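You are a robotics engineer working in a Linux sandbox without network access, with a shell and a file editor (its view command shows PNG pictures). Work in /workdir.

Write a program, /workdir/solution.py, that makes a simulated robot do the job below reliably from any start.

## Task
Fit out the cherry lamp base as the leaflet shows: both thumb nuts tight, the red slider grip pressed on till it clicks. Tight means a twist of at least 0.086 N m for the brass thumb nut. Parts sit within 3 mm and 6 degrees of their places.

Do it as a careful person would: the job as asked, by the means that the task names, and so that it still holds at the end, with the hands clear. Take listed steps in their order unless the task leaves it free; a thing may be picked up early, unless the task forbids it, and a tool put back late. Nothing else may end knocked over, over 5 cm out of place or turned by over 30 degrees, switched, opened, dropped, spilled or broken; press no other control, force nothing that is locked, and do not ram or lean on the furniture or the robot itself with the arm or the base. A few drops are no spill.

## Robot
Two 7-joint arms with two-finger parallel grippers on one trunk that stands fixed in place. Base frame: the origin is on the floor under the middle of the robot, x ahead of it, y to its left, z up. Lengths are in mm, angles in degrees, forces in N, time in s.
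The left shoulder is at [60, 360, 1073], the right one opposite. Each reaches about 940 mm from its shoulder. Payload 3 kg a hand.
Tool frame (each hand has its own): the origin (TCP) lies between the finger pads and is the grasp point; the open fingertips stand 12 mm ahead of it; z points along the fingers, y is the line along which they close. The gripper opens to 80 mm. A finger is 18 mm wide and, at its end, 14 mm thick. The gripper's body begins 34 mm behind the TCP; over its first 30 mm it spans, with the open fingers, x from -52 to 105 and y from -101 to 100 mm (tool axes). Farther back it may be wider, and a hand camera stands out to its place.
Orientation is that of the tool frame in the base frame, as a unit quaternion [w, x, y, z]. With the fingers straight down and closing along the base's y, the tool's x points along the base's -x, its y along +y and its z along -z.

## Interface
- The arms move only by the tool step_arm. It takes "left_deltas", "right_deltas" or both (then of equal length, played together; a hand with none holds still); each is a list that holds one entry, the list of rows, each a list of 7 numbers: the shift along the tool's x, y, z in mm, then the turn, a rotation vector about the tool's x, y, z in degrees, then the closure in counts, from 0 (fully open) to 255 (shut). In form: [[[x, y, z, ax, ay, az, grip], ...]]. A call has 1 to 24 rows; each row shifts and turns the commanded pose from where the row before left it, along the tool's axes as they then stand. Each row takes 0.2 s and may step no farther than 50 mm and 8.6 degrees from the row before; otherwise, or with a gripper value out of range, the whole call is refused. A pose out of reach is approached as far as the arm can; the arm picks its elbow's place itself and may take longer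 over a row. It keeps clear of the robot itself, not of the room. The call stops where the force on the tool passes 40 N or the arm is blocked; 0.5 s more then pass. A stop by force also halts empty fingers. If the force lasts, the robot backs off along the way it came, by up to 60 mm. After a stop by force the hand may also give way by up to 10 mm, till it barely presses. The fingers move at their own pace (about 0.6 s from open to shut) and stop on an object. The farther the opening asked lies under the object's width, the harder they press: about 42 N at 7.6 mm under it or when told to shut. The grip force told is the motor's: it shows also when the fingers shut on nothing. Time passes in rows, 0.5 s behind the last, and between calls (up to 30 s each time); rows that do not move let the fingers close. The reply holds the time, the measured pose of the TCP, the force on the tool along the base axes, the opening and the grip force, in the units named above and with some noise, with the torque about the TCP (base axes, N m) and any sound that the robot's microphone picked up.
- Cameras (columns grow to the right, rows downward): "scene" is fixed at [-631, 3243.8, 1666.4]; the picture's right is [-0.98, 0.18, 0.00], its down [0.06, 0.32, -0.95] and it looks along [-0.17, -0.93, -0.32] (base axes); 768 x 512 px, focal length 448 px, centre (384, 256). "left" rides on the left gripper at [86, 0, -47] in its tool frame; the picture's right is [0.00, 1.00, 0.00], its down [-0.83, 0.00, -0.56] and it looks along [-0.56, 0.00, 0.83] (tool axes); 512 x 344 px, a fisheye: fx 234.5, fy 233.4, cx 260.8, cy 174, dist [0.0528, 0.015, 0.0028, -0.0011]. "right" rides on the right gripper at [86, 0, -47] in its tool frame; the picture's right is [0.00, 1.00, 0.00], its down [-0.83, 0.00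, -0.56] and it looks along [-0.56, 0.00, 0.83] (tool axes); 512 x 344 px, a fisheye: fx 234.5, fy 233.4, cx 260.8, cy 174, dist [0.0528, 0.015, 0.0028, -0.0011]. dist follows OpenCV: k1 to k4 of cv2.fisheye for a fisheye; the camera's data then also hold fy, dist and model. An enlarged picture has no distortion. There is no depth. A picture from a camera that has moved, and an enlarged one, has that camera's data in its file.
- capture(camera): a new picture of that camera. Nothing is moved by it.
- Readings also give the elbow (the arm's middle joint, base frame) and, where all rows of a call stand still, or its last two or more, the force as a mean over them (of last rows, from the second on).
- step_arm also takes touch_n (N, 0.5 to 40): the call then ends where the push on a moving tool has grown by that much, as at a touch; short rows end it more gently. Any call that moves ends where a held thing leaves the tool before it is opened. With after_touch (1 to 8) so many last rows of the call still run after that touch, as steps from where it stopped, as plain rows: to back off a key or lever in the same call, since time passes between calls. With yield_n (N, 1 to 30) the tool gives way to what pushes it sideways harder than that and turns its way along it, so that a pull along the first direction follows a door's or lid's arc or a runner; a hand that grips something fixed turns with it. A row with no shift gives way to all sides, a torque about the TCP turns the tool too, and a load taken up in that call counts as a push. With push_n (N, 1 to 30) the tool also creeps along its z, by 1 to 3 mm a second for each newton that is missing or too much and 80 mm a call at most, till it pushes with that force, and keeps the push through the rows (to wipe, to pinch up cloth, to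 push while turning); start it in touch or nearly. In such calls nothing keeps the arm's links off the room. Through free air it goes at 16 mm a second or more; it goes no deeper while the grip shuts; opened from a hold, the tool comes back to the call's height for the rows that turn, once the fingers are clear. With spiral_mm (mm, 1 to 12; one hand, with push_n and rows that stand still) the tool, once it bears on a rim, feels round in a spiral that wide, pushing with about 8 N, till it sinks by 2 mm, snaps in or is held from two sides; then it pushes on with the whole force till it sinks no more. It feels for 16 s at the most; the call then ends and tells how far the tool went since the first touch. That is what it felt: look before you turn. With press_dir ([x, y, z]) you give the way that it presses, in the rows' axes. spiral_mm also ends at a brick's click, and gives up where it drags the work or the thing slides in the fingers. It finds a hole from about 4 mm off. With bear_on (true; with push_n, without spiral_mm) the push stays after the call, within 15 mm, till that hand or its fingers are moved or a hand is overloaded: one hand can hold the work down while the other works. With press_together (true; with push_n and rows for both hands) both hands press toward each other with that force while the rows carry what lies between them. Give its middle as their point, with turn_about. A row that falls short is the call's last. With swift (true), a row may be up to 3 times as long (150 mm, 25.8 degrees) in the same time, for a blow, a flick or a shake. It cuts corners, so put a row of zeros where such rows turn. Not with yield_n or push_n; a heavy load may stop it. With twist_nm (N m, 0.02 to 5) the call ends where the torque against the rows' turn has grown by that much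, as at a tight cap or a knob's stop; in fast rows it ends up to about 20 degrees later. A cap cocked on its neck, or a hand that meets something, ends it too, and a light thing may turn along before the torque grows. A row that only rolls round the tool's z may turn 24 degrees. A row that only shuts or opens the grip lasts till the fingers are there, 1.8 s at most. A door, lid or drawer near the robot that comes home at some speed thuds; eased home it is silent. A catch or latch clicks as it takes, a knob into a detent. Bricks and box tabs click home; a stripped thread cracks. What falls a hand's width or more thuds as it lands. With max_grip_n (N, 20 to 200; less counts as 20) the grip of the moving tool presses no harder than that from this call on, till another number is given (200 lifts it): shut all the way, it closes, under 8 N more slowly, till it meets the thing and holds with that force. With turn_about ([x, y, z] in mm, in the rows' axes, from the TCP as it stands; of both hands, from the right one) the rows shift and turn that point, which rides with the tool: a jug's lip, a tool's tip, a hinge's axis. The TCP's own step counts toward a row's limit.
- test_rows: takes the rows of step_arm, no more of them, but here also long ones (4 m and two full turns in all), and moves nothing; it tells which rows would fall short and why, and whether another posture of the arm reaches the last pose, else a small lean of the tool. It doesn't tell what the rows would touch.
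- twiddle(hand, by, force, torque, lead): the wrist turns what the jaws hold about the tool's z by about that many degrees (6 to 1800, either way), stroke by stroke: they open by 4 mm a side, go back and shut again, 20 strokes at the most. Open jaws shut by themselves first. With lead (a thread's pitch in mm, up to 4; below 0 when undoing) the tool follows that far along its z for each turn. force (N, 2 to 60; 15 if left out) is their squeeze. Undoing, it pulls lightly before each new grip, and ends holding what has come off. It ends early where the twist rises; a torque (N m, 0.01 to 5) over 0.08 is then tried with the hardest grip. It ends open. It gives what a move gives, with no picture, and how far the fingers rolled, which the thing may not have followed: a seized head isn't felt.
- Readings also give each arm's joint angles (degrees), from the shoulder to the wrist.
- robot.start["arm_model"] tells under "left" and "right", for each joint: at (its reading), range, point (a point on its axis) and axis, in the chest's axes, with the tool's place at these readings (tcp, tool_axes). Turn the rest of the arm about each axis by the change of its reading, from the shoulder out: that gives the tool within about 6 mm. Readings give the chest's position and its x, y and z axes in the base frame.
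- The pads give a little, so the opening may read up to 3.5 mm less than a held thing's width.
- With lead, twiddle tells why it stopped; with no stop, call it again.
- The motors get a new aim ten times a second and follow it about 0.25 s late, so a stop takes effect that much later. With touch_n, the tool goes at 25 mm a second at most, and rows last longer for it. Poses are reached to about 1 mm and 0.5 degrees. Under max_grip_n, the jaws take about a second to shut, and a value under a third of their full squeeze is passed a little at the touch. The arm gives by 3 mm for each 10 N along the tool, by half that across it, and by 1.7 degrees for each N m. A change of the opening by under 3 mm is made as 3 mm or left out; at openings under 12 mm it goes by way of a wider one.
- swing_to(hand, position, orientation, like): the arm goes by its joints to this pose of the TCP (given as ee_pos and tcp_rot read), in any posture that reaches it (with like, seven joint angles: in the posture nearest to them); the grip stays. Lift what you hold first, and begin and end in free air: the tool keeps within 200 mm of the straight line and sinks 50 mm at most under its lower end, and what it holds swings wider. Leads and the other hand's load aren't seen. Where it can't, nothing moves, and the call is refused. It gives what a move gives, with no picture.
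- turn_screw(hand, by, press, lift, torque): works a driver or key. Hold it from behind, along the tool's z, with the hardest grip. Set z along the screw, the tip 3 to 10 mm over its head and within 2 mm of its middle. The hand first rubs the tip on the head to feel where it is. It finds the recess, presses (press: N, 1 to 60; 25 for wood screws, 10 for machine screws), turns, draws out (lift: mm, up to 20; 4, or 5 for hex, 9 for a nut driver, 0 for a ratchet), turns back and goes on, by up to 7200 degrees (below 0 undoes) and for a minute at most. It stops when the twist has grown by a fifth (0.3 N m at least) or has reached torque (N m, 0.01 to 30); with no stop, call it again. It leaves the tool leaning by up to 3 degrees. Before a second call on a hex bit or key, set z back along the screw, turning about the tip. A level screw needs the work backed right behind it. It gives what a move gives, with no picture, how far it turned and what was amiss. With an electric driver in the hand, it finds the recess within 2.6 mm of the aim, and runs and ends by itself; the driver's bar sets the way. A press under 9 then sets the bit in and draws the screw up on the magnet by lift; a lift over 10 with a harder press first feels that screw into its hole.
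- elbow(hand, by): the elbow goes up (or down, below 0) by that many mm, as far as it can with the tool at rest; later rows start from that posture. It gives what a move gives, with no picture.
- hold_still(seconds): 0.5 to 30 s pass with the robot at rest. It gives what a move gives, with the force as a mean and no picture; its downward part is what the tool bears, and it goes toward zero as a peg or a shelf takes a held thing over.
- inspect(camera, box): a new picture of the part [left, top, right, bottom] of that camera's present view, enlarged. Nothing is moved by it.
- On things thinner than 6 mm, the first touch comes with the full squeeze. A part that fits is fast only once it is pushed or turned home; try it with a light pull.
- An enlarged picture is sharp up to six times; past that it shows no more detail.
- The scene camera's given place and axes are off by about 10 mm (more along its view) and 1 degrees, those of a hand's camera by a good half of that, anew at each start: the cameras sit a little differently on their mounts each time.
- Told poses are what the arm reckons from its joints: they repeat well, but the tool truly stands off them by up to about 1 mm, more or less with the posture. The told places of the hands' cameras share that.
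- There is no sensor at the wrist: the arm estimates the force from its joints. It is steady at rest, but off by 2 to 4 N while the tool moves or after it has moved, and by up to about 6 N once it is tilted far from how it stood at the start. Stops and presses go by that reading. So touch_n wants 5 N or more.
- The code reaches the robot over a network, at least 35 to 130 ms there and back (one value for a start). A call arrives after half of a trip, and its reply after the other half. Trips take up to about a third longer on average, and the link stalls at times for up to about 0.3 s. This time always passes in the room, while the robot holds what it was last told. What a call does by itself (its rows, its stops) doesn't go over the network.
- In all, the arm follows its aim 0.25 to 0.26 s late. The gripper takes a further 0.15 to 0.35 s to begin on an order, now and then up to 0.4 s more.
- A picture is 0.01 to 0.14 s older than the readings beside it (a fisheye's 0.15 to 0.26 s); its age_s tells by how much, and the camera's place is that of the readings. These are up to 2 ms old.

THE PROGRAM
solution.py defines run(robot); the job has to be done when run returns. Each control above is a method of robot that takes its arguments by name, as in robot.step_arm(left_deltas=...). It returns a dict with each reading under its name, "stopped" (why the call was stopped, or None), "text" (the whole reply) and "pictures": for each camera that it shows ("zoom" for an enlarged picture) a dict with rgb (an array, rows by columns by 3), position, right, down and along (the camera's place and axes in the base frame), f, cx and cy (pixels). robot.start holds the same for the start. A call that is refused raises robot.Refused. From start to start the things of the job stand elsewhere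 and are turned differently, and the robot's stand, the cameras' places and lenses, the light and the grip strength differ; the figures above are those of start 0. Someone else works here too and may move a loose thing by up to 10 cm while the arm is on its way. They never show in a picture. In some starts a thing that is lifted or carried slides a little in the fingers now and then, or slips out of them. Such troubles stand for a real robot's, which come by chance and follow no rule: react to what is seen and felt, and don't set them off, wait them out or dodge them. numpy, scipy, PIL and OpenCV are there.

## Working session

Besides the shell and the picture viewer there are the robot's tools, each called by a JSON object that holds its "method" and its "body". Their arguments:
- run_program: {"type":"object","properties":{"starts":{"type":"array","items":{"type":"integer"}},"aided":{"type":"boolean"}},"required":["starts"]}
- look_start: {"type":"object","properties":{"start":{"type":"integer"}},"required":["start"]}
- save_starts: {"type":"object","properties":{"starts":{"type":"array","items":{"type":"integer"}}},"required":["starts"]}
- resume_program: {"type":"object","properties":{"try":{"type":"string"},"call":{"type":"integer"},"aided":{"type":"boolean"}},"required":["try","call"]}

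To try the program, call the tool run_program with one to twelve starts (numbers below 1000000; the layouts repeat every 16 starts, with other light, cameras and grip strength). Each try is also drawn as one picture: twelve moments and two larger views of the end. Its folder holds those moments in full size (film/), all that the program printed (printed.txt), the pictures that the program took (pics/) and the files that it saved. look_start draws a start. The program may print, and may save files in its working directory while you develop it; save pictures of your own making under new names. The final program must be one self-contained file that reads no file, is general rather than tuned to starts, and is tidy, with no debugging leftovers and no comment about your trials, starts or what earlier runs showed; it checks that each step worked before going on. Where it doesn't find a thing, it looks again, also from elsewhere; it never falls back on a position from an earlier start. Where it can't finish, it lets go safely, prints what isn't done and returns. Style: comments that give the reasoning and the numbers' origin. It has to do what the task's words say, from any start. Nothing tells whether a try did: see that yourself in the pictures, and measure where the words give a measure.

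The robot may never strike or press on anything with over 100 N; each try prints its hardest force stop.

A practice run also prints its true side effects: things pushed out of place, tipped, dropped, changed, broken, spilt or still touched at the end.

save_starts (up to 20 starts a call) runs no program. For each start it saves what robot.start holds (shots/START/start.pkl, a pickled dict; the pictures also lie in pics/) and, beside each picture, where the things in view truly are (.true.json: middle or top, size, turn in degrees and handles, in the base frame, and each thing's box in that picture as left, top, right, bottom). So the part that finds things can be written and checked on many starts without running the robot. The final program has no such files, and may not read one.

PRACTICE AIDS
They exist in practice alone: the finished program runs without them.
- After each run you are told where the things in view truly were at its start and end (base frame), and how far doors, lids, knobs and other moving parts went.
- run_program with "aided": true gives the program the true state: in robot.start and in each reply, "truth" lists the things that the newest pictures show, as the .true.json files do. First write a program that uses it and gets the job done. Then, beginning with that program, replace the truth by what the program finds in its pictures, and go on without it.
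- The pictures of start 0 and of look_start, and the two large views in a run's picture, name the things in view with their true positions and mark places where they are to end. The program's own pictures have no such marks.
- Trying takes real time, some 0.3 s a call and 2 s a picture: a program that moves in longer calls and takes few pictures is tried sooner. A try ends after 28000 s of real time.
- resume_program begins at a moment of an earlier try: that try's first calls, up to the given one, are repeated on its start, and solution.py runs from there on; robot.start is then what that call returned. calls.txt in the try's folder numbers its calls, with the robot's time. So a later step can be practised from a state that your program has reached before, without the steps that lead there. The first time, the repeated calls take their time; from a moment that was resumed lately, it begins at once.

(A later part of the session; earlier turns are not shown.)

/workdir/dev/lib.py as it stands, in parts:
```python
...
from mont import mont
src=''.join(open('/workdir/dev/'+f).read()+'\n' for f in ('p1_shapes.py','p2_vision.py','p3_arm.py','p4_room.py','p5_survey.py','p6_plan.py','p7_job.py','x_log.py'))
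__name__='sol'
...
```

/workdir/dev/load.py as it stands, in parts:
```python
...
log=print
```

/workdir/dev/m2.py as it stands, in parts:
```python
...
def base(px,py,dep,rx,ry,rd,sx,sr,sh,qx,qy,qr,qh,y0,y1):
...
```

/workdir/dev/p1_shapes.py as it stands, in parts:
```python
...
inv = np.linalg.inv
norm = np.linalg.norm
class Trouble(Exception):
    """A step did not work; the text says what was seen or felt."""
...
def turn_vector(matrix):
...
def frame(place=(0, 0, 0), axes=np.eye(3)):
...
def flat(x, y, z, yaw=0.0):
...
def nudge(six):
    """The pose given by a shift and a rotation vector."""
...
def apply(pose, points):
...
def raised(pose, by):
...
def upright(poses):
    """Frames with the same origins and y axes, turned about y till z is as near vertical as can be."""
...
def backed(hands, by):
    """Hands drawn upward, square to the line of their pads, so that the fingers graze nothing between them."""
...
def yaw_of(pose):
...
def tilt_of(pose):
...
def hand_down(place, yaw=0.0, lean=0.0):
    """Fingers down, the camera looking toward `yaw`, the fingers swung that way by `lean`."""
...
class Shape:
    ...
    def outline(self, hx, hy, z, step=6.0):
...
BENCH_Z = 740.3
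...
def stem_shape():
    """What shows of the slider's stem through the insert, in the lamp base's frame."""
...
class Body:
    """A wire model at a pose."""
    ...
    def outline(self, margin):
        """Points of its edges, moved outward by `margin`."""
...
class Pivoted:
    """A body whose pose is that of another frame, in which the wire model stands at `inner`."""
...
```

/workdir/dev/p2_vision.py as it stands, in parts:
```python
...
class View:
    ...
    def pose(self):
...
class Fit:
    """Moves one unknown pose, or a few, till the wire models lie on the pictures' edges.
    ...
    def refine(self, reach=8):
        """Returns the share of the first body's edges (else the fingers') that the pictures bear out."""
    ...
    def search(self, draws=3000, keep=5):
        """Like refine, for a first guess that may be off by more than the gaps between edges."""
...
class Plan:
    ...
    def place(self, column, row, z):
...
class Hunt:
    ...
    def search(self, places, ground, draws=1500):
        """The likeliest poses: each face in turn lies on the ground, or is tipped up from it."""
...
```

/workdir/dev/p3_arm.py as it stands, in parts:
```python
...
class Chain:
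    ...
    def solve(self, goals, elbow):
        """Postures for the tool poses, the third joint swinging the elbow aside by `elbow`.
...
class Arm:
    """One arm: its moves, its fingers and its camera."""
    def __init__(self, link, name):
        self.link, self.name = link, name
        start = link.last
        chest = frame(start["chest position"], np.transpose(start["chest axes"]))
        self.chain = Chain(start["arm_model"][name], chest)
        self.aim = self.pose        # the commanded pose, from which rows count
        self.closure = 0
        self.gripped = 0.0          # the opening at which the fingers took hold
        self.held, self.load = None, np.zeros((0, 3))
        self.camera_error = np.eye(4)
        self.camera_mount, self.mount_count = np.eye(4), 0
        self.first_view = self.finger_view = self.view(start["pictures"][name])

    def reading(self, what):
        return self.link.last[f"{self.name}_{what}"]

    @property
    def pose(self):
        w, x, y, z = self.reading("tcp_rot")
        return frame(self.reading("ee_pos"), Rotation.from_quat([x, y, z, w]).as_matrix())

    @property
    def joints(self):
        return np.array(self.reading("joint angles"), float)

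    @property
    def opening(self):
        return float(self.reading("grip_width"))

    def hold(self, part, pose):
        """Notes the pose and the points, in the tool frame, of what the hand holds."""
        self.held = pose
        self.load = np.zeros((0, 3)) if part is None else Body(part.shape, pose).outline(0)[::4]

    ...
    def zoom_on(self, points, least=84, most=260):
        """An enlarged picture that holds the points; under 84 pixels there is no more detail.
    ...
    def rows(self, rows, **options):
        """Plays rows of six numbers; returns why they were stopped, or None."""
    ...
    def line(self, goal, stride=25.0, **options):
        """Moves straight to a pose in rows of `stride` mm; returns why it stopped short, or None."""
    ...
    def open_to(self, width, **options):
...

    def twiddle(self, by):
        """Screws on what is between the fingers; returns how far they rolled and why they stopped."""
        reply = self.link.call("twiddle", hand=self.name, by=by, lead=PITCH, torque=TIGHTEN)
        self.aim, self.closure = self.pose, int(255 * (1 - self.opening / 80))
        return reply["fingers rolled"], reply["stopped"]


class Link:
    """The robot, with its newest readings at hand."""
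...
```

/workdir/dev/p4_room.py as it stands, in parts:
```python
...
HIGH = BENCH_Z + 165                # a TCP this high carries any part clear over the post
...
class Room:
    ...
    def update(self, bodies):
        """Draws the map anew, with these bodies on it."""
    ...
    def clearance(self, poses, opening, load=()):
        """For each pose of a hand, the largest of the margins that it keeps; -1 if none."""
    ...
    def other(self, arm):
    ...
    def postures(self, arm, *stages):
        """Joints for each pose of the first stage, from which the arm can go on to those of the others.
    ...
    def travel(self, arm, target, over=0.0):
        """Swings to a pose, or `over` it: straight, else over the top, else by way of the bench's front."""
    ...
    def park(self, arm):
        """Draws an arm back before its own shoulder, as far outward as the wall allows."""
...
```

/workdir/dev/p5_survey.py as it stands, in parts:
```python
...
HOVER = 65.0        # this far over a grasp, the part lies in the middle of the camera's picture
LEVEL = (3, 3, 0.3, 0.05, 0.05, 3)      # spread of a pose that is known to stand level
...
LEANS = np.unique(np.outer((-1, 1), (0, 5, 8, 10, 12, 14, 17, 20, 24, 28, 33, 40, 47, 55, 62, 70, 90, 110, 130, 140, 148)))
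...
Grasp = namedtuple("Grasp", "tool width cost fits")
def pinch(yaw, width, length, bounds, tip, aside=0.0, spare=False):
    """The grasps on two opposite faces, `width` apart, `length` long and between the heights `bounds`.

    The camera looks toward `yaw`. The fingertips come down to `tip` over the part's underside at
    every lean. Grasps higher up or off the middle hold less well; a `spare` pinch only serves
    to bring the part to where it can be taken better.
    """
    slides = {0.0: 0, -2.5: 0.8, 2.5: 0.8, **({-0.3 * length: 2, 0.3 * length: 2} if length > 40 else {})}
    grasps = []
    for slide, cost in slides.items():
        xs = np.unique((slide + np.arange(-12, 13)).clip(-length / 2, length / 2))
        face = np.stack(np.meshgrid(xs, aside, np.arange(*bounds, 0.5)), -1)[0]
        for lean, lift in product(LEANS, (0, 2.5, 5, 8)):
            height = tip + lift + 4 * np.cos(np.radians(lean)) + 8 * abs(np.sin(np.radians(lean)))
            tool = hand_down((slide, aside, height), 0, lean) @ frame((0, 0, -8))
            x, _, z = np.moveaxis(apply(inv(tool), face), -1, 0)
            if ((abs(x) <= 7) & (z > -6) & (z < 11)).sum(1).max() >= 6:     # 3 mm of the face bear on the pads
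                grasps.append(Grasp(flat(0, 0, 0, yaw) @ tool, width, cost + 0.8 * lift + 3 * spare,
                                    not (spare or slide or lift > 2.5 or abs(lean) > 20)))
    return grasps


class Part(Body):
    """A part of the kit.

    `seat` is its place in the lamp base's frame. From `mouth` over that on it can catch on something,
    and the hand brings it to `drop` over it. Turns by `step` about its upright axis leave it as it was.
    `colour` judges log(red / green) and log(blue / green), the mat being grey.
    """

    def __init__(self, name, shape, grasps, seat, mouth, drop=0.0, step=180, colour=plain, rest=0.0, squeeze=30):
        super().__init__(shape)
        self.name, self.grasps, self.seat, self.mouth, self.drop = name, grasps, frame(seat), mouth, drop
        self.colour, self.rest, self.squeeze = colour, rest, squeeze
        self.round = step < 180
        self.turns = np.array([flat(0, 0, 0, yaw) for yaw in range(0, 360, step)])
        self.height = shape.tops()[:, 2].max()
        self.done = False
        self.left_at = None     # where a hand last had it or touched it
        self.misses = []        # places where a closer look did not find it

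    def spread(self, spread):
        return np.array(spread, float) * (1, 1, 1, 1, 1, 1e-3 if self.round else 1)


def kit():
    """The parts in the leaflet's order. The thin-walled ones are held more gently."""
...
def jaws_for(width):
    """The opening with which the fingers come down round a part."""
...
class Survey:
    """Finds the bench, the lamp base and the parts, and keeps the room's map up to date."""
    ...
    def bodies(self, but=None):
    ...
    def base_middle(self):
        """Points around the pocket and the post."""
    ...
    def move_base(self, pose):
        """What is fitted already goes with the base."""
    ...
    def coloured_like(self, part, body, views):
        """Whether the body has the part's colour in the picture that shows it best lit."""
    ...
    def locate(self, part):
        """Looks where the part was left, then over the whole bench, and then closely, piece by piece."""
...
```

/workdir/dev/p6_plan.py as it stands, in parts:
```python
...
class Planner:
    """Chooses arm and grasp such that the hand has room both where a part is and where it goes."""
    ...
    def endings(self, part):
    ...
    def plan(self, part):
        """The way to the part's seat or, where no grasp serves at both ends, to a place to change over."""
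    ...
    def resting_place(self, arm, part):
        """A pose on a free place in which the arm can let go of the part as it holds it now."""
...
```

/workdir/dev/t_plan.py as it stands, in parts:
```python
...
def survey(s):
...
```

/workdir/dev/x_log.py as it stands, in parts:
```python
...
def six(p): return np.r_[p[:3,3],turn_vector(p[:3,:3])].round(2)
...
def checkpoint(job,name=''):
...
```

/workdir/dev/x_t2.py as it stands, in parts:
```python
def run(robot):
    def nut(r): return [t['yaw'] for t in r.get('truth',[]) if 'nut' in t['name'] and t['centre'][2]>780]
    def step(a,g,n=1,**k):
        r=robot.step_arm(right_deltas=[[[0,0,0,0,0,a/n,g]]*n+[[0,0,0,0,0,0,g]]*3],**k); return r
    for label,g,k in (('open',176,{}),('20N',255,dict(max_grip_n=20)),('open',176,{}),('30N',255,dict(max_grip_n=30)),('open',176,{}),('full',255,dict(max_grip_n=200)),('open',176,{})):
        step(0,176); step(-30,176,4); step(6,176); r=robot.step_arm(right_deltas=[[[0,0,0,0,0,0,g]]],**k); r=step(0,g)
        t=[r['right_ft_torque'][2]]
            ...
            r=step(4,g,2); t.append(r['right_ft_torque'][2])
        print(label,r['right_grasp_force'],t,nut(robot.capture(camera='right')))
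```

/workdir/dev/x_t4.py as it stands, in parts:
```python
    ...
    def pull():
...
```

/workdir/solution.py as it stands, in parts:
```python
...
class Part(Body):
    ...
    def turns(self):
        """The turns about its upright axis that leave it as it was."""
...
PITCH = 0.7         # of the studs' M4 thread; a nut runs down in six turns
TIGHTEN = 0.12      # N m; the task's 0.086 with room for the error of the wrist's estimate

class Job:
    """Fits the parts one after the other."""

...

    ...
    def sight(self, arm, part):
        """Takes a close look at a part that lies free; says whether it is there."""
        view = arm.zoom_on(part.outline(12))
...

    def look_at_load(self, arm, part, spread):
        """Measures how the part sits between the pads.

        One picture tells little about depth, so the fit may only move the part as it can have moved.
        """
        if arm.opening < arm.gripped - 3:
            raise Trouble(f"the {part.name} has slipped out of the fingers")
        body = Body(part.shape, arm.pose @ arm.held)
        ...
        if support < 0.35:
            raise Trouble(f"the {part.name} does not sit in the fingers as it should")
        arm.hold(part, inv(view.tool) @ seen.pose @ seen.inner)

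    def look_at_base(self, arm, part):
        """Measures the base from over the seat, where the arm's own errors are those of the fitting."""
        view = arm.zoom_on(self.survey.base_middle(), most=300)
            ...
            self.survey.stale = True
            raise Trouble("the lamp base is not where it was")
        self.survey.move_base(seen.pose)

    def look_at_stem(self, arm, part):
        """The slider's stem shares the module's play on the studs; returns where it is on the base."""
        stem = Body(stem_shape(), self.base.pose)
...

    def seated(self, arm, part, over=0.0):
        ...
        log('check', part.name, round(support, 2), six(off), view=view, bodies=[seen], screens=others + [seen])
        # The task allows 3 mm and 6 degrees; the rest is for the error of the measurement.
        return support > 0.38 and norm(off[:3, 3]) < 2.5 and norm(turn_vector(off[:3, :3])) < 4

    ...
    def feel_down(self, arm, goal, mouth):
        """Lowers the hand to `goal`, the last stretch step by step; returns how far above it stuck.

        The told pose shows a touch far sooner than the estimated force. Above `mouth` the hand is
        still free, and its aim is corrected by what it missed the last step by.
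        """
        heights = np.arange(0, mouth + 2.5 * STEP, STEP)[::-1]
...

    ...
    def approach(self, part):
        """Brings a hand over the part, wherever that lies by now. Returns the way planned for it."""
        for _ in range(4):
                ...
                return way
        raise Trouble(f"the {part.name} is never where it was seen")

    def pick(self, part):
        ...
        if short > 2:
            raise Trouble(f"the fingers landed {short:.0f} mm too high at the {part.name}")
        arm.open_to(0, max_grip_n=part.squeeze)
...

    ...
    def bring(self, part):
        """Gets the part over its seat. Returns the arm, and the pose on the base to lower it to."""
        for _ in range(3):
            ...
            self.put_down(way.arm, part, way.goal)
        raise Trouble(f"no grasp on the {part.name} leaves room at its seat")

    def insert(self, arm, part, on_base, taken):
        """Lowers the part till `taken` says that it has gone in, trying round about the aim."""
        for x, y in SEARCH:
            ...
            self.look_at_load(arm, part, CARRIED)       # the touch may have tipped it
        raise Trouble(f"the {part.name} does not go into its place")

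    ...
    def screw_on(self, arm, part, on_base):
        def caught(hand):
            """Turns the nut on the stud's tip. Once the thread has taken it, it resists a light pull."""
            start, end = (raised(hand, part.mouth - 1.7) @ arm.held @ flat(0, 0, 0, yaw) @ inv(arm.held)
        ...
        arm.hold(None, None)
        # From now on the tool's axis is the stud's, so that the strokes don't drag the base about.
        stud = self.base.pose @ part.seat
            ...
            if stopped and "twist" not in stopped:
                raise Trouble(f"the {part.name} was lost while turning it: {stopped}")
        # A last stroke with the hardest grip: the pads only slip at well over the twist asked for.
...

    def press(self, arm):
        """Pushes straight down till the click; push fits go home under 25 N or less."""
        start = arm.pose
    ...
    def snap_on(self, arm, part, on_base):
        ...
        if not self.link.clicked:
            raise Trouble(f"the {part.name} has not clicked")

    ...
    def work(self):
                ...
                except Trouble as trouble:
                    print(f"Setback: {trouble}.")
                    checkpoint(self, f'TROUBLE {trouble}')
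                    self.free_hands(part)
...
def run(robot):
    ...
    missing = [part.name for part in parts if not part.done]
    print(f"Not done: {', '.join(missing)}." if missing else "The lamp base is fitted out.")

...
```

View /workdir/dev/v.png

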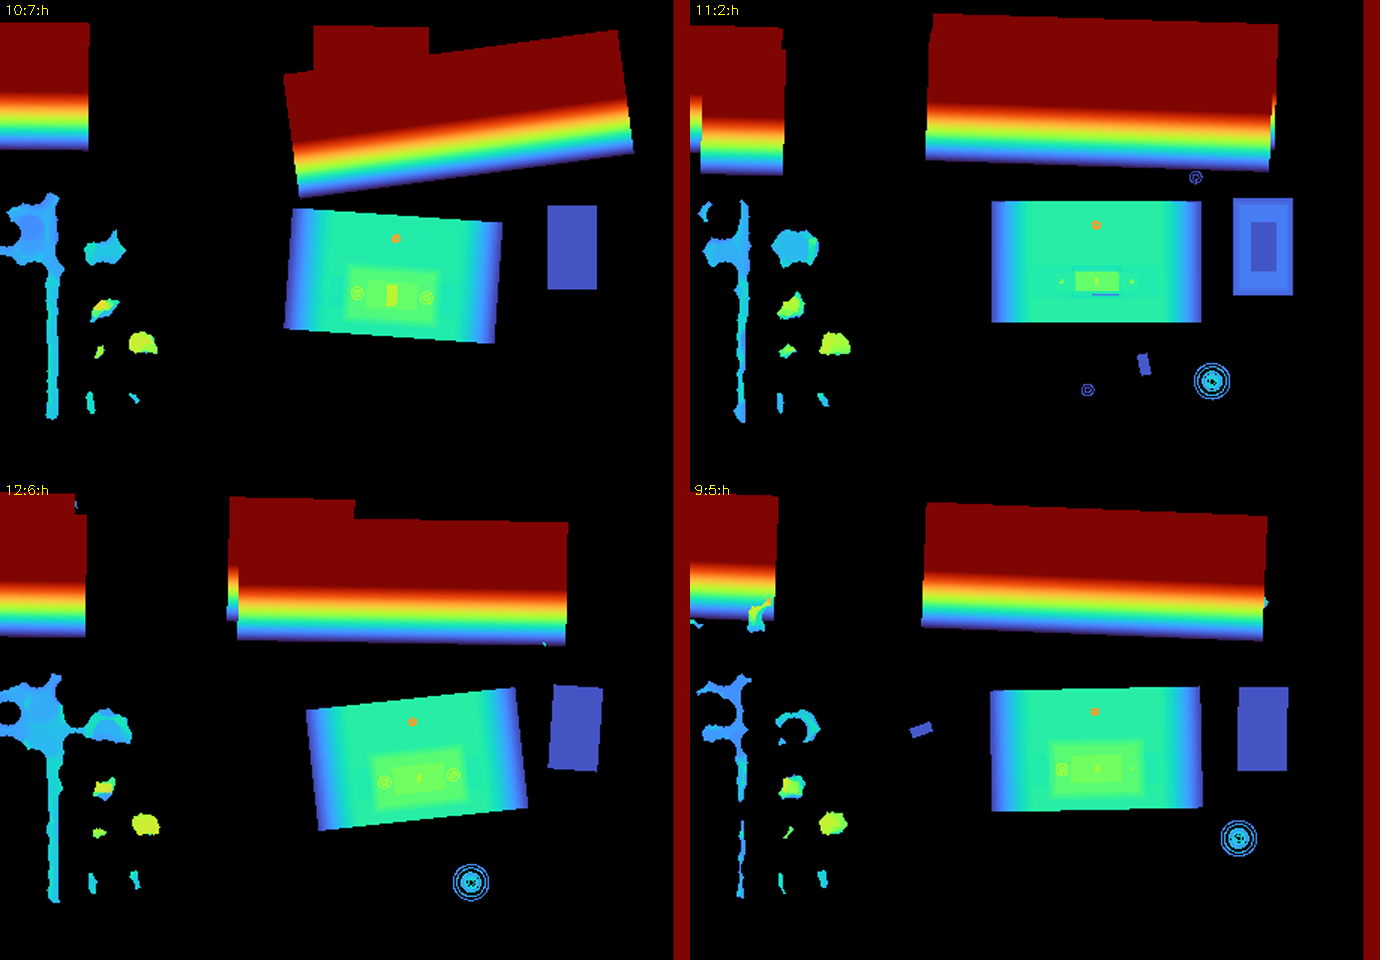

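View /workdir/dev/v2.png

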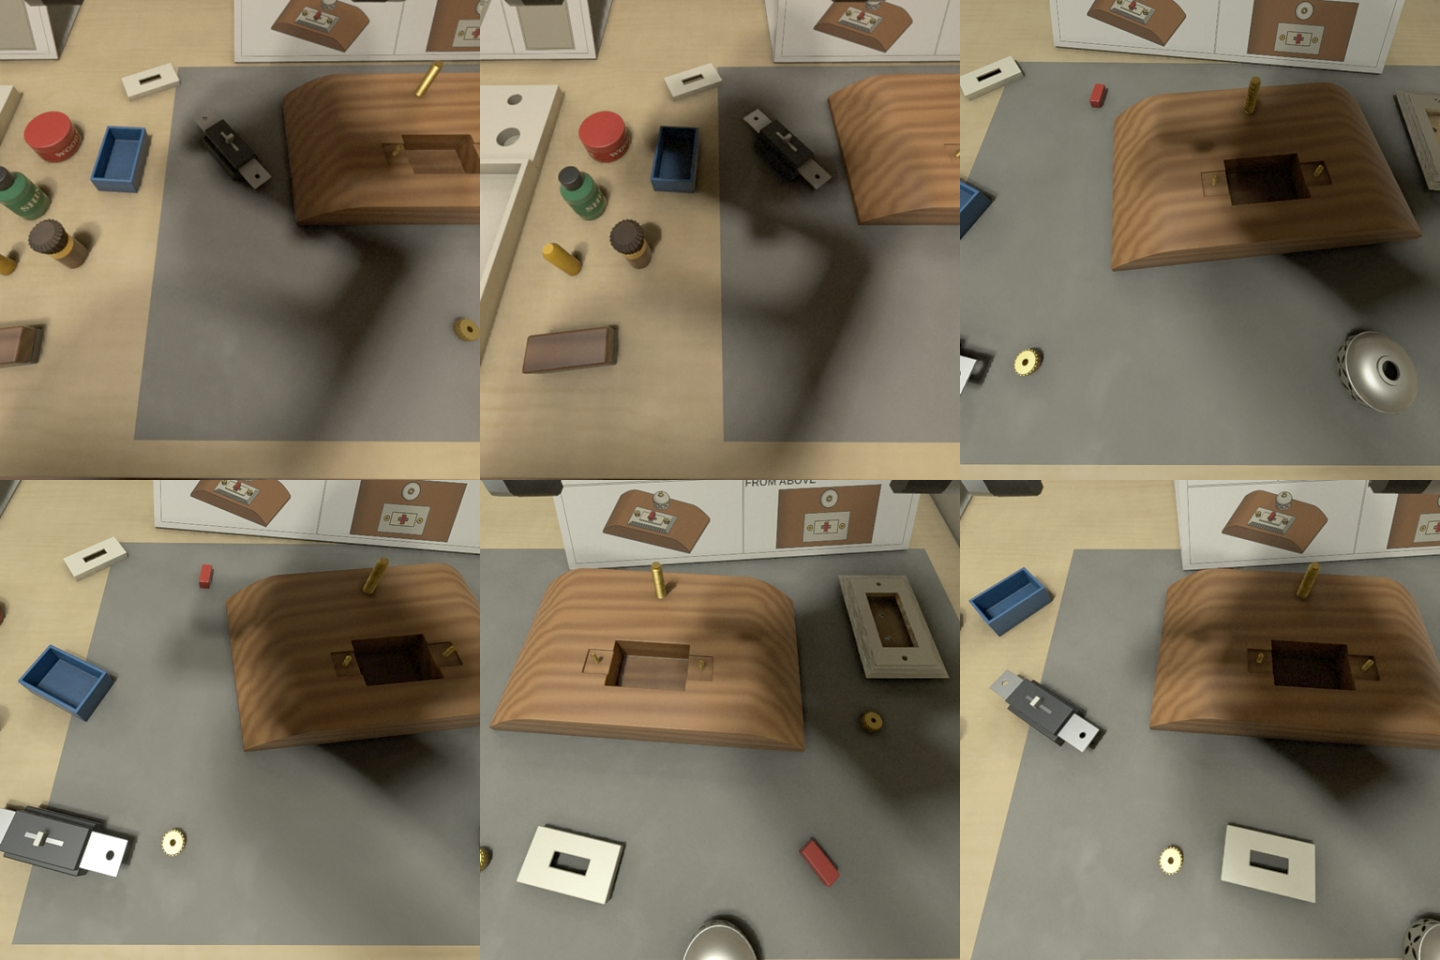

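```bash
cd /workdir/dev; cat > t3.py <<'E'
from t_plan import *
def table(sv,p):
    R=sv.room; R.update(sv.bodies(p))
    for arm in sv.arms:
        for w in sorted({g.width for g in p.grasps}):
            for t in p.turns[:24:(3 if p.round else 1)]:
                G=[g for g in p.grasps if g.width==w and g.cost in(0,3) and 180-tilt_of(g.tool)<50]
                H=np.array([p.pose@t@g.tool for g in G]); J=R.postures(arm,backed(H,HOVER),H); c=R.clearance(H,jaws_for(w)); j,re,wi=arm.chain.solve(H,0)
                if re.any(): print(arm.name,w,round(yaw_of(H[0]@np.diag([-1.,1,-1,1]))),' '.join(f'{round(np.degrees(np.arcsin(-h[2,0])))}:{"R" if np.isfinite(a[0]) else "lim"}/{int(k)}' for h,a,k,r in zip(H,J,c,re) if r))
sv,parts,arms,tr=survey(12); table(sv,parts[6])
sv,parts,arms,tr=survey(11); parts[0].pose=parts[1].pose=None; table(sv,parts[2])
sv,parts,arms,tr=survey(10); print([six for a in arms for six in [np.r_[a.camera_error[:3,3],turn_vector(a.camera_error[:3,:3])]]], sv.room.bench.pose[:3,3],yaw_of(sv.room.bench.pose))
sv,parts,arms,tr=survey(5); print([six for a in arms for six in [np.r_[a.camera_error[:3,3],turn_vector(a.camera_error[:3,:3])]]], sv.room.bench.pose[:3,3],yaw_of(sv.room.bench.pose))
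E
python t3.py; grep -h "plan\|found" ../runs/032_start26/log.txt | head -20; grep -h "plan" ../runs/032_start28/log.txt
```

```text
left 11.9 173 -47:R/-1 -40:R/-1
left 11.9 -7 40:R/-1 47:R/-1
right 11.9 173 -47:R/-1 -40:R/-1 -33:R/-1 -28:R/-1 -24:R/-1
right 11.9 -7 24:R/-1 28:R/-1 33:R/-1 40:R/-1 47:R/-1
left 34.4 114 -47:R/-1 -40:R/-1
left 34.4 -66 40:R/-1 47:R/-1
left 66.8 -156 -47:R/-1 -40:R/-1 -33:R/-1 -28:R/-1
left 66.8 24 28:R/-1 33:R/-1 40:R/-1 47:R/-1
MISSING thumb nut [[636.0, -48.0, 745.0]]
MISSING pierced dome [[579.0, -228.0, 758.0]]
[array([-5.23,  2.95, -1.46, -0.22,  0.7 ,  0.46]), array([ 5.57,  4.02, 10.3 ,  0.33, -0.3 ,  0.17])] [ 771.26 -206.73  740.27] 0.22240766562039144
[array([-1.4 ,  6.65,  3.65,  0.55,  0.71,  0.19]), array([-4.78,  7.03, 10.1 , -0.62, -0.07,  0.24])] [ 769.91 -207.54  740.29] 0.00258952450541354
[54 c52] found switch plate 0.96@[ 843.2 -411.6  752.4] 0.69@[ 850.6 -415.4  740.4]
[54 c52] found dimmer module 1.05@[746.9  68.5 740.9]
[54 c52] found pocket liner 1.19@[870.7 133.5 740.8] 0.65@[879.8 125.  740.5]
[54 c52] found dimmer insert 1.51@[ 635.5 -119.4  740.7] 0.88@[ 637.7 -108.4  740.5]
[54 c52] found pierced dome 0.93@[ 579.  -227.6  740.4]
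[54 c52] found slider grip 1.23@[ 635.3 -301.8  740.4]
[54 c52] found thumb nut 0.91@[ 739.3 -368.9  740.4] 0.89@[636.7 -47.  740.5]
[54 c52] found thumb nut 0.89@[636.7 -47.  740.5]
[54 c52] plan pocket liner left merit 3.6 grasp [ 0.  5. 32.] lean 40 yaw 46 clear [5. 8.] to [612.  53.] -45
[120 c101] found switch plate 0.98@[ 843.4 -411.5  752.5] 0.75@[ 853.8 -416.3  740.3]
[120 c101] found dimmer module 1.04@[747.   68.5 740.9]
[120 c101] found pocket liner 1.17@[908.5  59.8 740.8] 0.62@[920.2  49.1 740.6]
[120 c101] found dimmer insert 1.49@[ 635.5 -119.2  740.7] 0.86@[ 637.9 -107.   740.5]
[120 c101] found pierced dome 0.89@[ 579.  -227.5  740.4]
[120 c101] found slider grip 1.23@[ 635.1 -302.1  740.4]
[120 c101] found thumb nut 0.93@[ 739.4 -368.9  740.4] 0.90@[636.8 -46.8 740.5]
[120 c101] found thumb nut 0.90@[636.8 -46.8 740.5]
[120 c101] plan pocket liner left merit 1.8 grasp [25. -0. 32.] lean 40 yaw -43 clear [8. 8.] to [ 657. -217.] 0
[181 c127] plan pocket liner right merit 10.9 grasp [ 0.  0. 30.] lean 0 yaw 0 clear [12.  3.] to seat 86
[223 c165] plan dimmer module right merit 9.0 grasp [-1.  0. 36.] lean 5 yaw 59 clear [12. 12.] to [ 627. -427.] 0
[53 c52] plan pocket liner right merit 9.0 grasp [ 0.  0. 30.] lean 0 yaw -25 clear [12. 12.] to [ 563. -428.] -90
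[117 c78] plan pocket liner right merit 10.9 grasp [ 0.  0. 30.] lean 0 yaw 0 clear [12.  3.] to seat -84
[163 c125] plan dimmer module right merit 10.9 grasp [ 0.  0. 36.] lean 0 yaw 78 clear [12.  3.] to seat -84
[204 c164] plan dimmer insert left merit 4.6 grasp [ 5.  0. 16.] lean 40 yaw 126 clear [12. 12.] to [742.  52.] -135
```

```bash
cd /workdir/dev; python - <<'E'
s=open('p5_survey.py').read()
a=s.index('    The camera looks toward `yaw`. The fingertips'); b=s.index('class Part(Body)')
s=s[:a]+'''    The camera looks toward `yaw`. The fingertips come down to `tip` over the part's underside at
    every lean. Grasps higher up or off the middle hold less well. On a narrow part the hand may be
    rolled a little, which lifts one end of its wide body. Such grasps, and a `spare` pinch, only
    serve to bring the part to where it can be taken better.
    """
    options = [(0, 0, 0), (2.5, 0, 0.8), (-2.5, 0, 0.8)]
    options += [(side * 0.3 * length, 0, 2) for side in (-1, 1) if length > 40]
    options += [(0, side * 5, 2.5) for side in (-1, 1) if width < 20]
    grasps = []
    for slide, roll, cost in options:
        xs = np.unique((slide + np.arange(-12, 13)).clip(-length / 2, length / 2))
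        face = np.stack(np.meshgrid(xs, aside, np.arange(*bounds, 0.5)), -1)[0]
        for lean, lift in product(LEANS, (0, 2.5, 5, 8)):
            height = tip + lift + 4 * np.cos(np.radians(lean)) + 8 * abs(np.sin(np.radians(lean)))
            tool = nudge((slide, aside, height, roll, 0, 0)) @ hand_down((0, 0, 0), 0, lean) @ frame((0, 0, -8))
            x, _, z = np.moveaxis(apply(inv(tool), face), -1, 0)
            if ((abs(x) <= 7) & (z > -6) & (z < 11)).sum(1).max() >= 6:     # 3 mm of the face bear on the pads
                grasps.append(Grasp(flat(0, 0, 0, yaw) @ tool, width, cost + 0.8 * lift + 3 * spare,
                                    not (spare or cost or lift > 2.5 or abs(lean) > 20)))
    return grasps


'''+s[b:]
open('p5_survey.py','w').write(s)
E
cat > p7_job.py <<'E'

# ------------------------------------------------------------------------------ handling

TOUCH = 8.0         # N; the arm's estimate of the force is off by up to 6
STEP = 1.5          # of a descent by feel
HELD_BACK = 1.5     # a free arm lands within 1 mm of its aim; held back this far, it presses with 4 N
# The fits have 0.8 to 1.2 mm of play, so these shifts in the hand's x and y cover 2 mm around the aim.
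SEARCH = ((0, 0), (1, 0), (-1, 0), (0, 1), (0, -1), (2, 0), (-2, 0), (1.3, 1.3), (-1.3, -1.3), (1.3, -1.3), (-1.3, 1.3))
# Spreads of a held part's pose about the pads: x level and along them, y from pad to pad, z up.
JUST_GRIPPED = (0.4, 0.8, 0.4, 0.4, 0.6, 1.0)
CARRIED = (0.25, 0.2, 3.0, 0.3, 4.0, 0.4)       # it can slide down or swing about the pads
SEEN = 0.32         # of a part's edges; in the right place they reach 0.4 to 0.8, elsewhere 0.25 at most
PITCH = 0.7         # of the studs' M4 thread; a nut runs down in six turns
TIGHTEN = 0.12      # N m; the task's 0.086 with room for the error of the wrist's estimate


class Job:
    """Fits the parts one after the other."""

    def __init__(self, link, parts):
        self.link, self.parts = link, parts
        self.arms = [Arm(link, name) for name in ("left", "right")]
        self.survey = Survey(self.arms, parts)
        self.room, self.base = self.survey.room, self.survey.base
        self.planner = Planner(self.survey)
        self.trying = []        # the poses of a hand that the present step counts on

    def fitted(self):
        return [part for part in self.parts if part.done]

    def off_seat(self, part, pose):
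        """How far a pose is beside the seat and over it, and by how much it is turned from it."""
        off = inv(self.base.pose @ part.seat) @ pose
        turned = tilt_of(off) if part.round else min(norm(turn_vector(axes)) for axes in (off @ part.turns)[:, :3, :3])
        return norm(off[:2, 3]), off[2, 3], turned

    def in_place(self, part, pose):
        """The task allows 3 mm and 6 degrees; the rest is for the error of the measurement."""
        beside, over, turned = self.off_seat(part, pose)
        return np.hypot(beside, over) < 2.5 and turned < 4

    # Looking

    def sight(self, arm, part):
        """Takes a close look at a part that lies free; says whether it is there."""
        view = arm.zoom_on(part.outline(12))
        pivot = frame(part.pose[:3, 3])
        seen = Pivoted(part.shape, pivot, inv(pivot) @ part.pose)
        support = Fit([view], [(seen, part.spread(LEVEL))], self.survey.bodies(part)).search()
        log('sight', part.name, round(support, 2), six(inv(pivot) @ seen.pose), view=view, bodies=[seen])
        found = Body(part.shape, seen.pose @ seen.inner)
        if support < SEEN or not self.survey.coloured_like(part, found, [view]):
            return False
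        part.pose = found.pose
        return True

    def look_at_load(self, arm, part, spread):
        """Measures how the part sits between the pads.

        One picture tells little about depth, so the fit may only move the part as it can have moved.
        """
        if not arm.holding:
            raise Trouble(f"the {part.name} has slipped out of the fingers")
        view = arm.zoom_on(Body(part.shape, arm.pose @ arm.held).outline(6), most=344)
        pads = upright(view.tool @ frame((0, 0, 8)))
        seen = Pivoted(part.shape, pads, inv(pads) @ view.tool @ arm.held)
        support = Fit([view], [(seen, part.spread(spread))]).search()
        log('load', part.name, round(support, 2), six(inv(pads) @ seen.pose), arm.opening, view=view, bodies=[seen])
        if support < SEEN:
            raise Trouble(f"the {part.name} does not sit in the fingers as it should")
        arm.hold(part, inv(view.tool) @ seen.pose @ seen.inner)

    def look_at_base(self, arm, part):
        """Measures the base from over the seat, where the arm's own errors are those of the fitting."""
        view = arm.zoom_on(self.survey.base_middle(), most=300)
        screens = self.fitted() + ([] if arm.held is None else [Body(part.shape, arm.pose @ arm.held)])
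        seen = Body(self.base.shape, self.base.pose)
        support = Fit([view], [(seen, (1, 1, 0.05, 0.02, 0.02, 0.4))], screens).refine(10)
        if support < 0.45:
            support = Fit([view], [(seen, (6, 6, 0.05, 0.02, 0.02, 3))], screens).search()
        log('base', round(support, 2), six(inv(self.base.pose) @ seen.pose), view=view, bodies=[seen], screens=screens + [seen])
        if support < SEEN:
            self.survey.stale = True
            raise Trouble("the lamp base is not where it was")
        self.survey.move_base(seen.pose)

    def look_at_stem(self, arm, part):
        """The slider's stem shares the module's play on the studs; returns where it is on the base."""
        stem = Body(stem_shape(), self.base.pose)
        view = arm.zoom_on(stem.outline(8))
        support = Fit([view], [(stem, (0.8, 0.8, 0.2, 0.02, 0.02, 0.3))], [Body(part.shape, arm.pose @ arm.held)]).search()
        log('stem', round(support, 2), six(inv(self.base.pose) @ stem.pose), view=view, bodies=[stem])
        return frame((inv(self.base.pose) @ stem.pose)[:3, 3] * (1, 1, 0) * (support > 0.4))

    def seated(self, arm, part):
        """Whether the picture shows the part in its seat."""
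        seen = Body(part.shape, self.base.pose @ part.seat)
        view = arm.zoom_on(seen.outline(8), most=344)
        others = [self.base, *self.fitted()]
        support = Fit([view], [(seen, part.spread((0.7, 0.7, 2, 1.5, 1.5, 1.5)))], others).search()
        log('check', part.name, round(support, 2), six(inv(self.base.pose @ part.seat) @ seen.pose), self.survey.coloured_like(part, seen, [view]), view=view, bodies=[seen], screens=others + [seen])
        return support > SEEN and self.in_place(part, seen.pose)

    # Moving

    def rise(self, arm, by=HOVER):
        """Draws the hand up, the first stretch with care: what it holds may be hooked on something."""
        start = arm.pose
        stopped = arm.line(backed(start, 14), 5, touch_n=1.5 * TOUCH) or arm.line(backed(start, by), 12)
        if stopped:
            self.let_go(arm)
            raise Trouble(f"the {arm.name} hand was stopped on its way up: {stopped}")

    def feel_down(self, arm, goal, mouth):
        """Lowers the hand to `goal`, the last stretch step by step; returns how far above it stuck.

        The told pose shows a touch far sooner than the estimated force. Above `mouth` the hand is
        still free, and its aim is corrected by what it missed the last step by.
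        """
        up = upright(goal)[:3, 2]

        def over():
            return (arm.pose - goal)[:3, 3] @ up
        heights = np.arange(0, mouth + 2.5 * STEP, STEP)[::-1]
        if over() < heights[0] + 25 or not arm.line(backed(goal, heights[0] + 20), 12, touch_n=TOUCH):
            arm.line(backed(goal, heights[0] + STEP), 5, touch_n=TOUCH)
        bias = np.zeros(3)
        for height in heights:
            if over() > height + STEP + HELD_BACK or (arm.held is not None and not arm.holding):
                break
            if height + STEP > mouth:
                bias -= 0.5 * ((arm.pose - goal)[:3, 3] - over() * up)
            arm.line(frame(bias) @ backed(goal, height))
        log('down', (arm.pose - goal)[:3, 3].round(1), arm.reading('force'))
        return over()

    def let_go(self, arm):
        arm.open_to(jaws_for(arm.opening))
        arm.hold(None, None)

    def hover(self, arm, hand, width):
        """Brings an empty hand over a pose, open for a part of that width."""
        self.room.update(self.survey.bodies())
        self.room.park(self.room.other(arm))
        arm.open_to(jaws_for(width))
        self.room.travel(arm, hand, HOVER)

    def approach(self, part):
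        """Brings a hand over the part, wherever that lies by now. Returns the way planned for it."""
        for _ in range(4):
            self.survey.locate(part)
            way = self.planner.plan(part)
            part.pose = way.pose
            self.trying = [way.pose @ way.grasp.tool]
            self.hover(way.arm, way.pose @ way.grasp.tool, way.grasp.width)
            if not self.sight(way.arm, part):
                part.misses.append(part.pose[:3, 3])
                part.pose = None
            elif norm((part.pose - way.pose)[:3, 3]) < 3:
                return way
        raise Trouble(f"the {part.name} is never where it was seen")

    def pick(self, part):
        way = self.approach(part)
        arm, grasp, pose = way.arm, way.grasp, part.pose
        part.pose, part.left_at = None, pose[:3, 3]
        short = self.feel_down(arm, pose @ grasp.tool, 0)
        if short > 2:
            raise Trouble(f"the fingers landed {short:.0f} mm too high at the {part.name}")
        arm.open_to(0, max_grip_n=part.squeeze)
        log('closed', arm.opening, grasp.width, arm.reading('grasp_force'))
        if abs(arm.opening - grasp.width + 1) > 3:      # the pads give a little
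            raise Trouble(f"the fingers closed to {arm.opening:.1f} mm on the {part.name}, not to {grasp.width}")
        held = inv(arm.pose) @ pose
        held[1, 3] -= apply(held, grasp.tool[:3, 3])[1]     # the closing fingers have centred it
        arm.gripped = arm.opening
        arm.hold(part, held)
        self.look_at_load(arm, part, JUST_GRIPPED)
        self.room.update(self.survey.bodies())
        self.rise(arm)
        return way

    def carry(self, arm, part, goal):
        """Brings the part in the hand over `goal`."""
        self.trying = [goal @ inv(arm.held)]
        self.room.travel(arm, goal @ inv(arm.held), HOVER)

    def put_down(self, arm, part, goal):
        short = self.feel_down(arm, raised(goal @ inv(arm.held), -0.3), 3)
        level = arm.holding and short < 2 and tilt_of(goal) < 6
        part.pose = flat(*goal[:2, 3], BENCH_Z, yaw_of(goal)) if level else None
        self.let_go(arm)
        self.rise(arm)

    def bring(self, part):
        """Gets the part over its seat. Returns the arm, and the pose on the base to lower it to."""
        for _ in range(4):
            way = self.pick(part)
            on_base = inv(self.base.pose) @ way.goal
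            self.carry(way.arm, part, way.goal)
            self.look_at_load(way.arm, part, CARRIED)
            if way.final:
                self.look_at_base(way.arm, part)
                return way.arm, on_base
            self.put_down(way.arm, part, way.goal)
        raise Trouble(f"no grasp on the {part.name} leaves room at its seat")

    def insert(self, arm, part, on_base, taken):
        """Lowers the part till `taken` says that it has gone in, trying round about the aim."""
        for x, y in SEARCH:
            hand = self.base.pose @ on_base @ inv(arm.held)
            across = hand[:3, 1]
            if taken(frame(x * np.cross(across, (0, 0, 1)) + y * across) @ hand):
                return
            arm.line(raised(arm.pose, 6), 3)
            self.look_at_load(arm, part, CARRIED)       # the touch may have tipped it
        raise Trouble(f"the {part.name} does not go into its place")

    # The three kinds of fitting

    def lay_in(self, arm, part, on_base):
        self.insert(arm, part, on_base, lambda hand: self.feel_down(arm, hand, part.mouth - part.drop) < 2.2)
        self.let_go(arm)

    def screw_on(self, arm, part, on_base):
        def caught(hand):
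            """Turns the nut on the stud's tip. Once the thread has taken it, it resists a light pull."""
            start, end = (raised(hand, -1.7) @ arm.held @ flat(0, 0, 0, yaw) @ inv(arm.held) for yaw in (60, -60))
            self.feel_down(arm, start, 1.7)     # the arm's give makes 4 N of the 1.7 mm
            arm.line(end)
            touch = arm.pose
            arm.line(raised(touch, 3), 2)       # about 5 N; at 11 the base begins to tip
            lifted = (arm.pose - touch)[2, 3]
            log('pull', round(lifted, 1), arm.reading('force'))
            if lifted < 1.2:
                arm.line(hand @ inv(start) @ raised(end, 0) if False else raised(end, 1.7))
            return lifted < 1.2
        self.insert(arm, part, on_base, caught)
        arm.twiddle(90, 15)
        arm.hold(None, None)
        self.run_down(arm, part, part.mouth - PITCH / 2)

    def run_down(self, arm, part, over):
        """Screws down a nut that stands `over` its seat between the open fingers, and tightens it."""
        # The tool's axis is the stud's, so that the strokes don't drag the base about, and
        # the fingertips are 4 mm up the nut, so that they will pass over the insert.
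        seat = self.base.pose @ part.seat
        self.feel_down(arm, hand_down(seat[:3, 3] + (0, 0, over + 4 + 12), yaw_of(arm.aim @ hand_down((0, 0, 0)))), 0)
        due, stops = over / PITCH * 360, 0
        # The twist is a noisy estimate. Two stops count once the turns are made, four in a row before.
        while stops < (2 if due < 180 else 4):
            if due < -3 * 360:
                raise Trouble(f"the {part.name} turns on without getting tight")
            rolled, stopped = arm.twiddle(*((min(720, due - 120), 15) if due > 240 else (240, 40)))
            log('twiddle', rolled, stopped, (arm.pose - seat)[:3, 3].round(1), round(due - rolled))
            if stopped and "twist" not in stopped:
                raise Trouble(f"the {part.name} was lost while turning it: {stopped}")
            due -= max(rolled, 10)
            stops = stops + 1 if stopped else stops * (due < 180)
        # A last stroke with the hardest grip: the pads only slip at well over the twist asked for.
        arm.open_to(0, max_grip_n=part.squeeze)
        arm.rows([(0, 0, 0, 0, 0, 4)] * 8)
        log('stroke', arm.opening, arm.reading('grasp_force'))
        self.let_go(arm)

    def press(self, arm):
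        """Pushes straight down till the click; push fits go home under 25 N or less."""
        start = arm.pose
        for depth in np.arange(2, 23, 2):       # the arm gives by 1 mm for each 1.7 N
            if self.link.clicked or arm.reading("force")[2] > 32 or arm.line(raised(start, -depth), 1):
                break
        log('press', depth, self.link.clicked, arm.reading('force'), (arm.pose - start)[:3, 3].round(1))
        arm.line(start, 5)

    def snap_on(self, arm, part, on_base):
        on_base = self.look_at_stem(arm, part) @ on_base
        self.link.clicked = False
        self.insert(arm, part, on_base, lambda hand: self.feel_down(arm, raised(hand, 1.5), part.mouth - 1.5) < 2)
        self.press(arm)
        self.let_go(arm)
        if not self.link.clicked:       # it has slid up between the pads
            self.rise(arm, 25)
            self.press_on_top(arm, part)

    def press_on_top(self, arm, part):
        """Presses the grip home with the tips of the shut fingers, which stand over it."""
        arm.open_to(0)
        top = apply(self.base.pose @ part.seat, (0, 0, part.height + 12))
        self.feel_down(arm, hand_down(top, yaw_of(arm.aim @ hand_down((0, 0, 0)))), part.mouth)
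        self.press(arm)
        if not self.link.clicked:
            raise Trouble(f"the {part.name} has not clicked")

    def go_on_with(self, part, over):
        """Finishes a nut or the grip that is found on its stud or stem already. Returns the arm."""
        way = self.planner.endings(part)[0]
        self.trying = [way.goal @ way.grasp.tool]
        self.hover(way.arm, way.goal @ way.grasp.tool, way.grasp.width)
        part.pose = None
        if part.name == "thumb nut":
            self.run_down(way.arm, part, np.clip(over, 0, part.mouth))
        elif not self.link.clicked:
            self.press_on_top(way.arm, part)
        return way.arm

    def fit(self, part):
        self.survey.locate(part)
        finish = {"thumb nut": self.screw_on, "slider grip": self.snap_on}.get(part.name)
        beside, over, turned = self.off_seat(part, part.pose)
        if not finish and self.in_place(part, part.pose):
            return
        if finish and beside < 2 and over < part.mouth + 1 and turned < 10:
            arm = self.go_on_with(part, over)
        else:
            arm, on_base = self.bring(part)
            (finish or self.lay_in)(arm, part, on_base)
        part.left_at = apply(self.base.pose, part.seat[:3, 3])
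        self.rise(arm)
        if not self.seated(arm, part):
            raise Trouble(f"the {part.name} is not seen to sit in its place")

    def free_hands(self, part):
        """After a setback: sets down what a hand still holds, and lifts the hands clear."""
        for arm in self.arms:
            if arm.holding:
                if arm.pose[2, 3] < HIGH - 60:
                    self.rise(arm, 50)
                goal = self.planner.resting_place(arm, part)
                self.carry(arm, part, goal)
                self.put_down(arm, part, goal)
            elif arm.pose[2, 3] < HIGH - 60:
                self.let_go(arm)
                self.rise(arm)
            arm.hold(None, None)

    def work(self):
        """Returns at the first part that will not go on, since the later ones would cover its place."""
        for part in self.parts:
            self.link.clicked = False
            for attempts_left in range(6, -1, -1):
                try:
                    self.free_hands(part)
                    if attempts_left:
                        self.fit(part)
                        part.pose, part.done = self.base.pose @ part.seat, True
                        checkpoint(self, part.name)
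                        break
                except Trouble as trouble:
                    print(f"Setback: {trouble}.")
                    checkpoint(self, f'TROUBLE {trouble}')
                    self.planner.shunned += self.trying
                    self.trying = []
            if not part.done:
                return
            self.planner.shunned = []

    def leave(self):
        """Clears the hands from the work. A part for which no place was found is let go just over what is below."""
        for arm in self.arms:
            if arm.holding:
                arm.line(raised(arm.pose, BENCH_Z - arm.pose[2, 3]), 5, touch_n=TOUCH)
                self.let_go(arm)
                self.rise(arm)
        self.room.update(self.survey.bodies())
        for arm in self.arms:
            self.room.park(arm)


def run(robot):
    parts = kit()
    try:
        job = Job(Link(robot), parts)
        job.work()
        job.leave()
    except Trouble as trouble:
        print(f"Stopped: {trouble}.")
    missing = [part.name for part in parts if not part.done]
    print(f"Not done: {', '.join(missing)}." if missing else "The lamp base is fitted out.")
E
python - <<'E'
def sub(f,a,b,n=1):
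    s=open(f).read(); assert s.count(a)>=1,(f,a); open(f,'w').write(s.replace(a,b) if n==0 else s.replace(a,b,n))
sub('p7_job.py','arm.line(hand @ inv(start) @ raised(end, 0) if False else raised(end, 1.7))','arm.line(raised(end, 1.7))')
sub('p3_arm.py','''    def hold(self, part, pose):
        """Notes the pose and the points, in the tool frame, of what the hand holds."""
        self.held = pose
''','''    @property
    def holding(self):
        return self.held is not None and self.opening > self.gripped - 3

    def hold(self, part, pose):
        """Notes the pose and the points, in the tool frame, of what the hand holds, or that it has let go."""
        if self.part is not None:
            self.part.left_at = (self.pose @ self.held)[:3, 3]
        self.part, self.held = part, pose
''')
sub('p3_arm.py','self.held, self.load = None, np.zeros((0, 3))','self.part, self.held, self.load = None, None, np.zeros((0, 3))')
sub('p3_arm.py','def twiddle(self, by):','def twiddle(self, by, squeeze):')
sub('p3_arm.py','by=by, lead=PITCH','by=float(by), force=squeeze, lead=PITCH')
E
git -C /workdir status 2>/dev/null | head -1; (python t_plan.py 9 11 > o1.txt 2>&1 &) ; python t_plan.py 12 15 > o2.txt 2>&1; sleep 8; cat o1.txt o2.txt | grep -v "leans 0 0 .*to seat" | sed 's/array//'
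```

```text
===== 9
MISSING thumb nut [[880.0, -236.0, 745.0]]
plan pocket liner left merit 5.5 w 42.6 cost 0.0 at [-4.  0. 32.] leans 33 33 yaws -52 0 clear [12. 12.] elbow [0. 0.] to (([632., -48.]), 0)
plan thumb nut right merit -11.4 w 15.8 cost 2.0 at [ 2.  0. 17.] leans 12 12 yaws 175 0 clear [ 0. 12.] elbow [0. 0.] to (([ 583., -308.]), 0)
plan slider grip left merit 12.4 w 26.7 cost 0.0 at [ 0.  0. 14.] leans 0 0 yaws 19 -15 clear [12. 12.] elbow [0. 0.] to (([702.,  52.]), 0)
times 13.9 32.8
===== 12
plan pocket liner right merit 8.4 w 42.6 cost 0.0 at [ 2.  0. 32.] leans 17 17 yaws -115 -84 clear [8. 5.] elbow [50.  0.] to seat
plan dimmer insert left merit 5.2 w 34.4 cost 0.0 at [ 4.  0. 16.] leans 33 33 yaws 126 75 clear [12. 12.] elbow [-25.   0.] to (([762.,  13.]), 0)
plan thumb nut right merit 9.9 w 15.8 cost 0.0 at [-1.  0. 14.] leans 5 5 yaws -90 0 clear [12. 12.] elbow [0. 0.] to (([ 642., -427.]), 0)
plan slider grip right merit -5.4 w 11.9 cost 6.5 at [-1. -4. 22.] leans 28 28 yaws -6 -14 clear [ 3. 12.] elbow [0. 0.] to (([762.,  13.]), 0)
times 13.1 23.2
===== 15
MISSING thumb nut [[888.0, -224.0, 745.0]]
plan thumb nut right merit 1.1 w 15.8 cost 2.0 at [ 2.  0. 18.] leans 17 17 yaws -180 0 clear [ 3. 12.] elbow [0. 0.] to (([ 641., -428.]), 0)
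plan thumb nut right merit -10.6 w 15.8 cost 4.5 at [ 2.  1. 17.] leans 13 13 yaws 173 29 clear [1. 8.] elbow [0. 0.] to (([ 621., -218.]), 0)
plan slider grip right merit 9.8 w 11.9 cost 0.0 at [-0. -1. 16.] leans 10 10 yaws 16 0 clear [5. 5.] elbow [0. 0.] to seat
times 14.1 26.7
```

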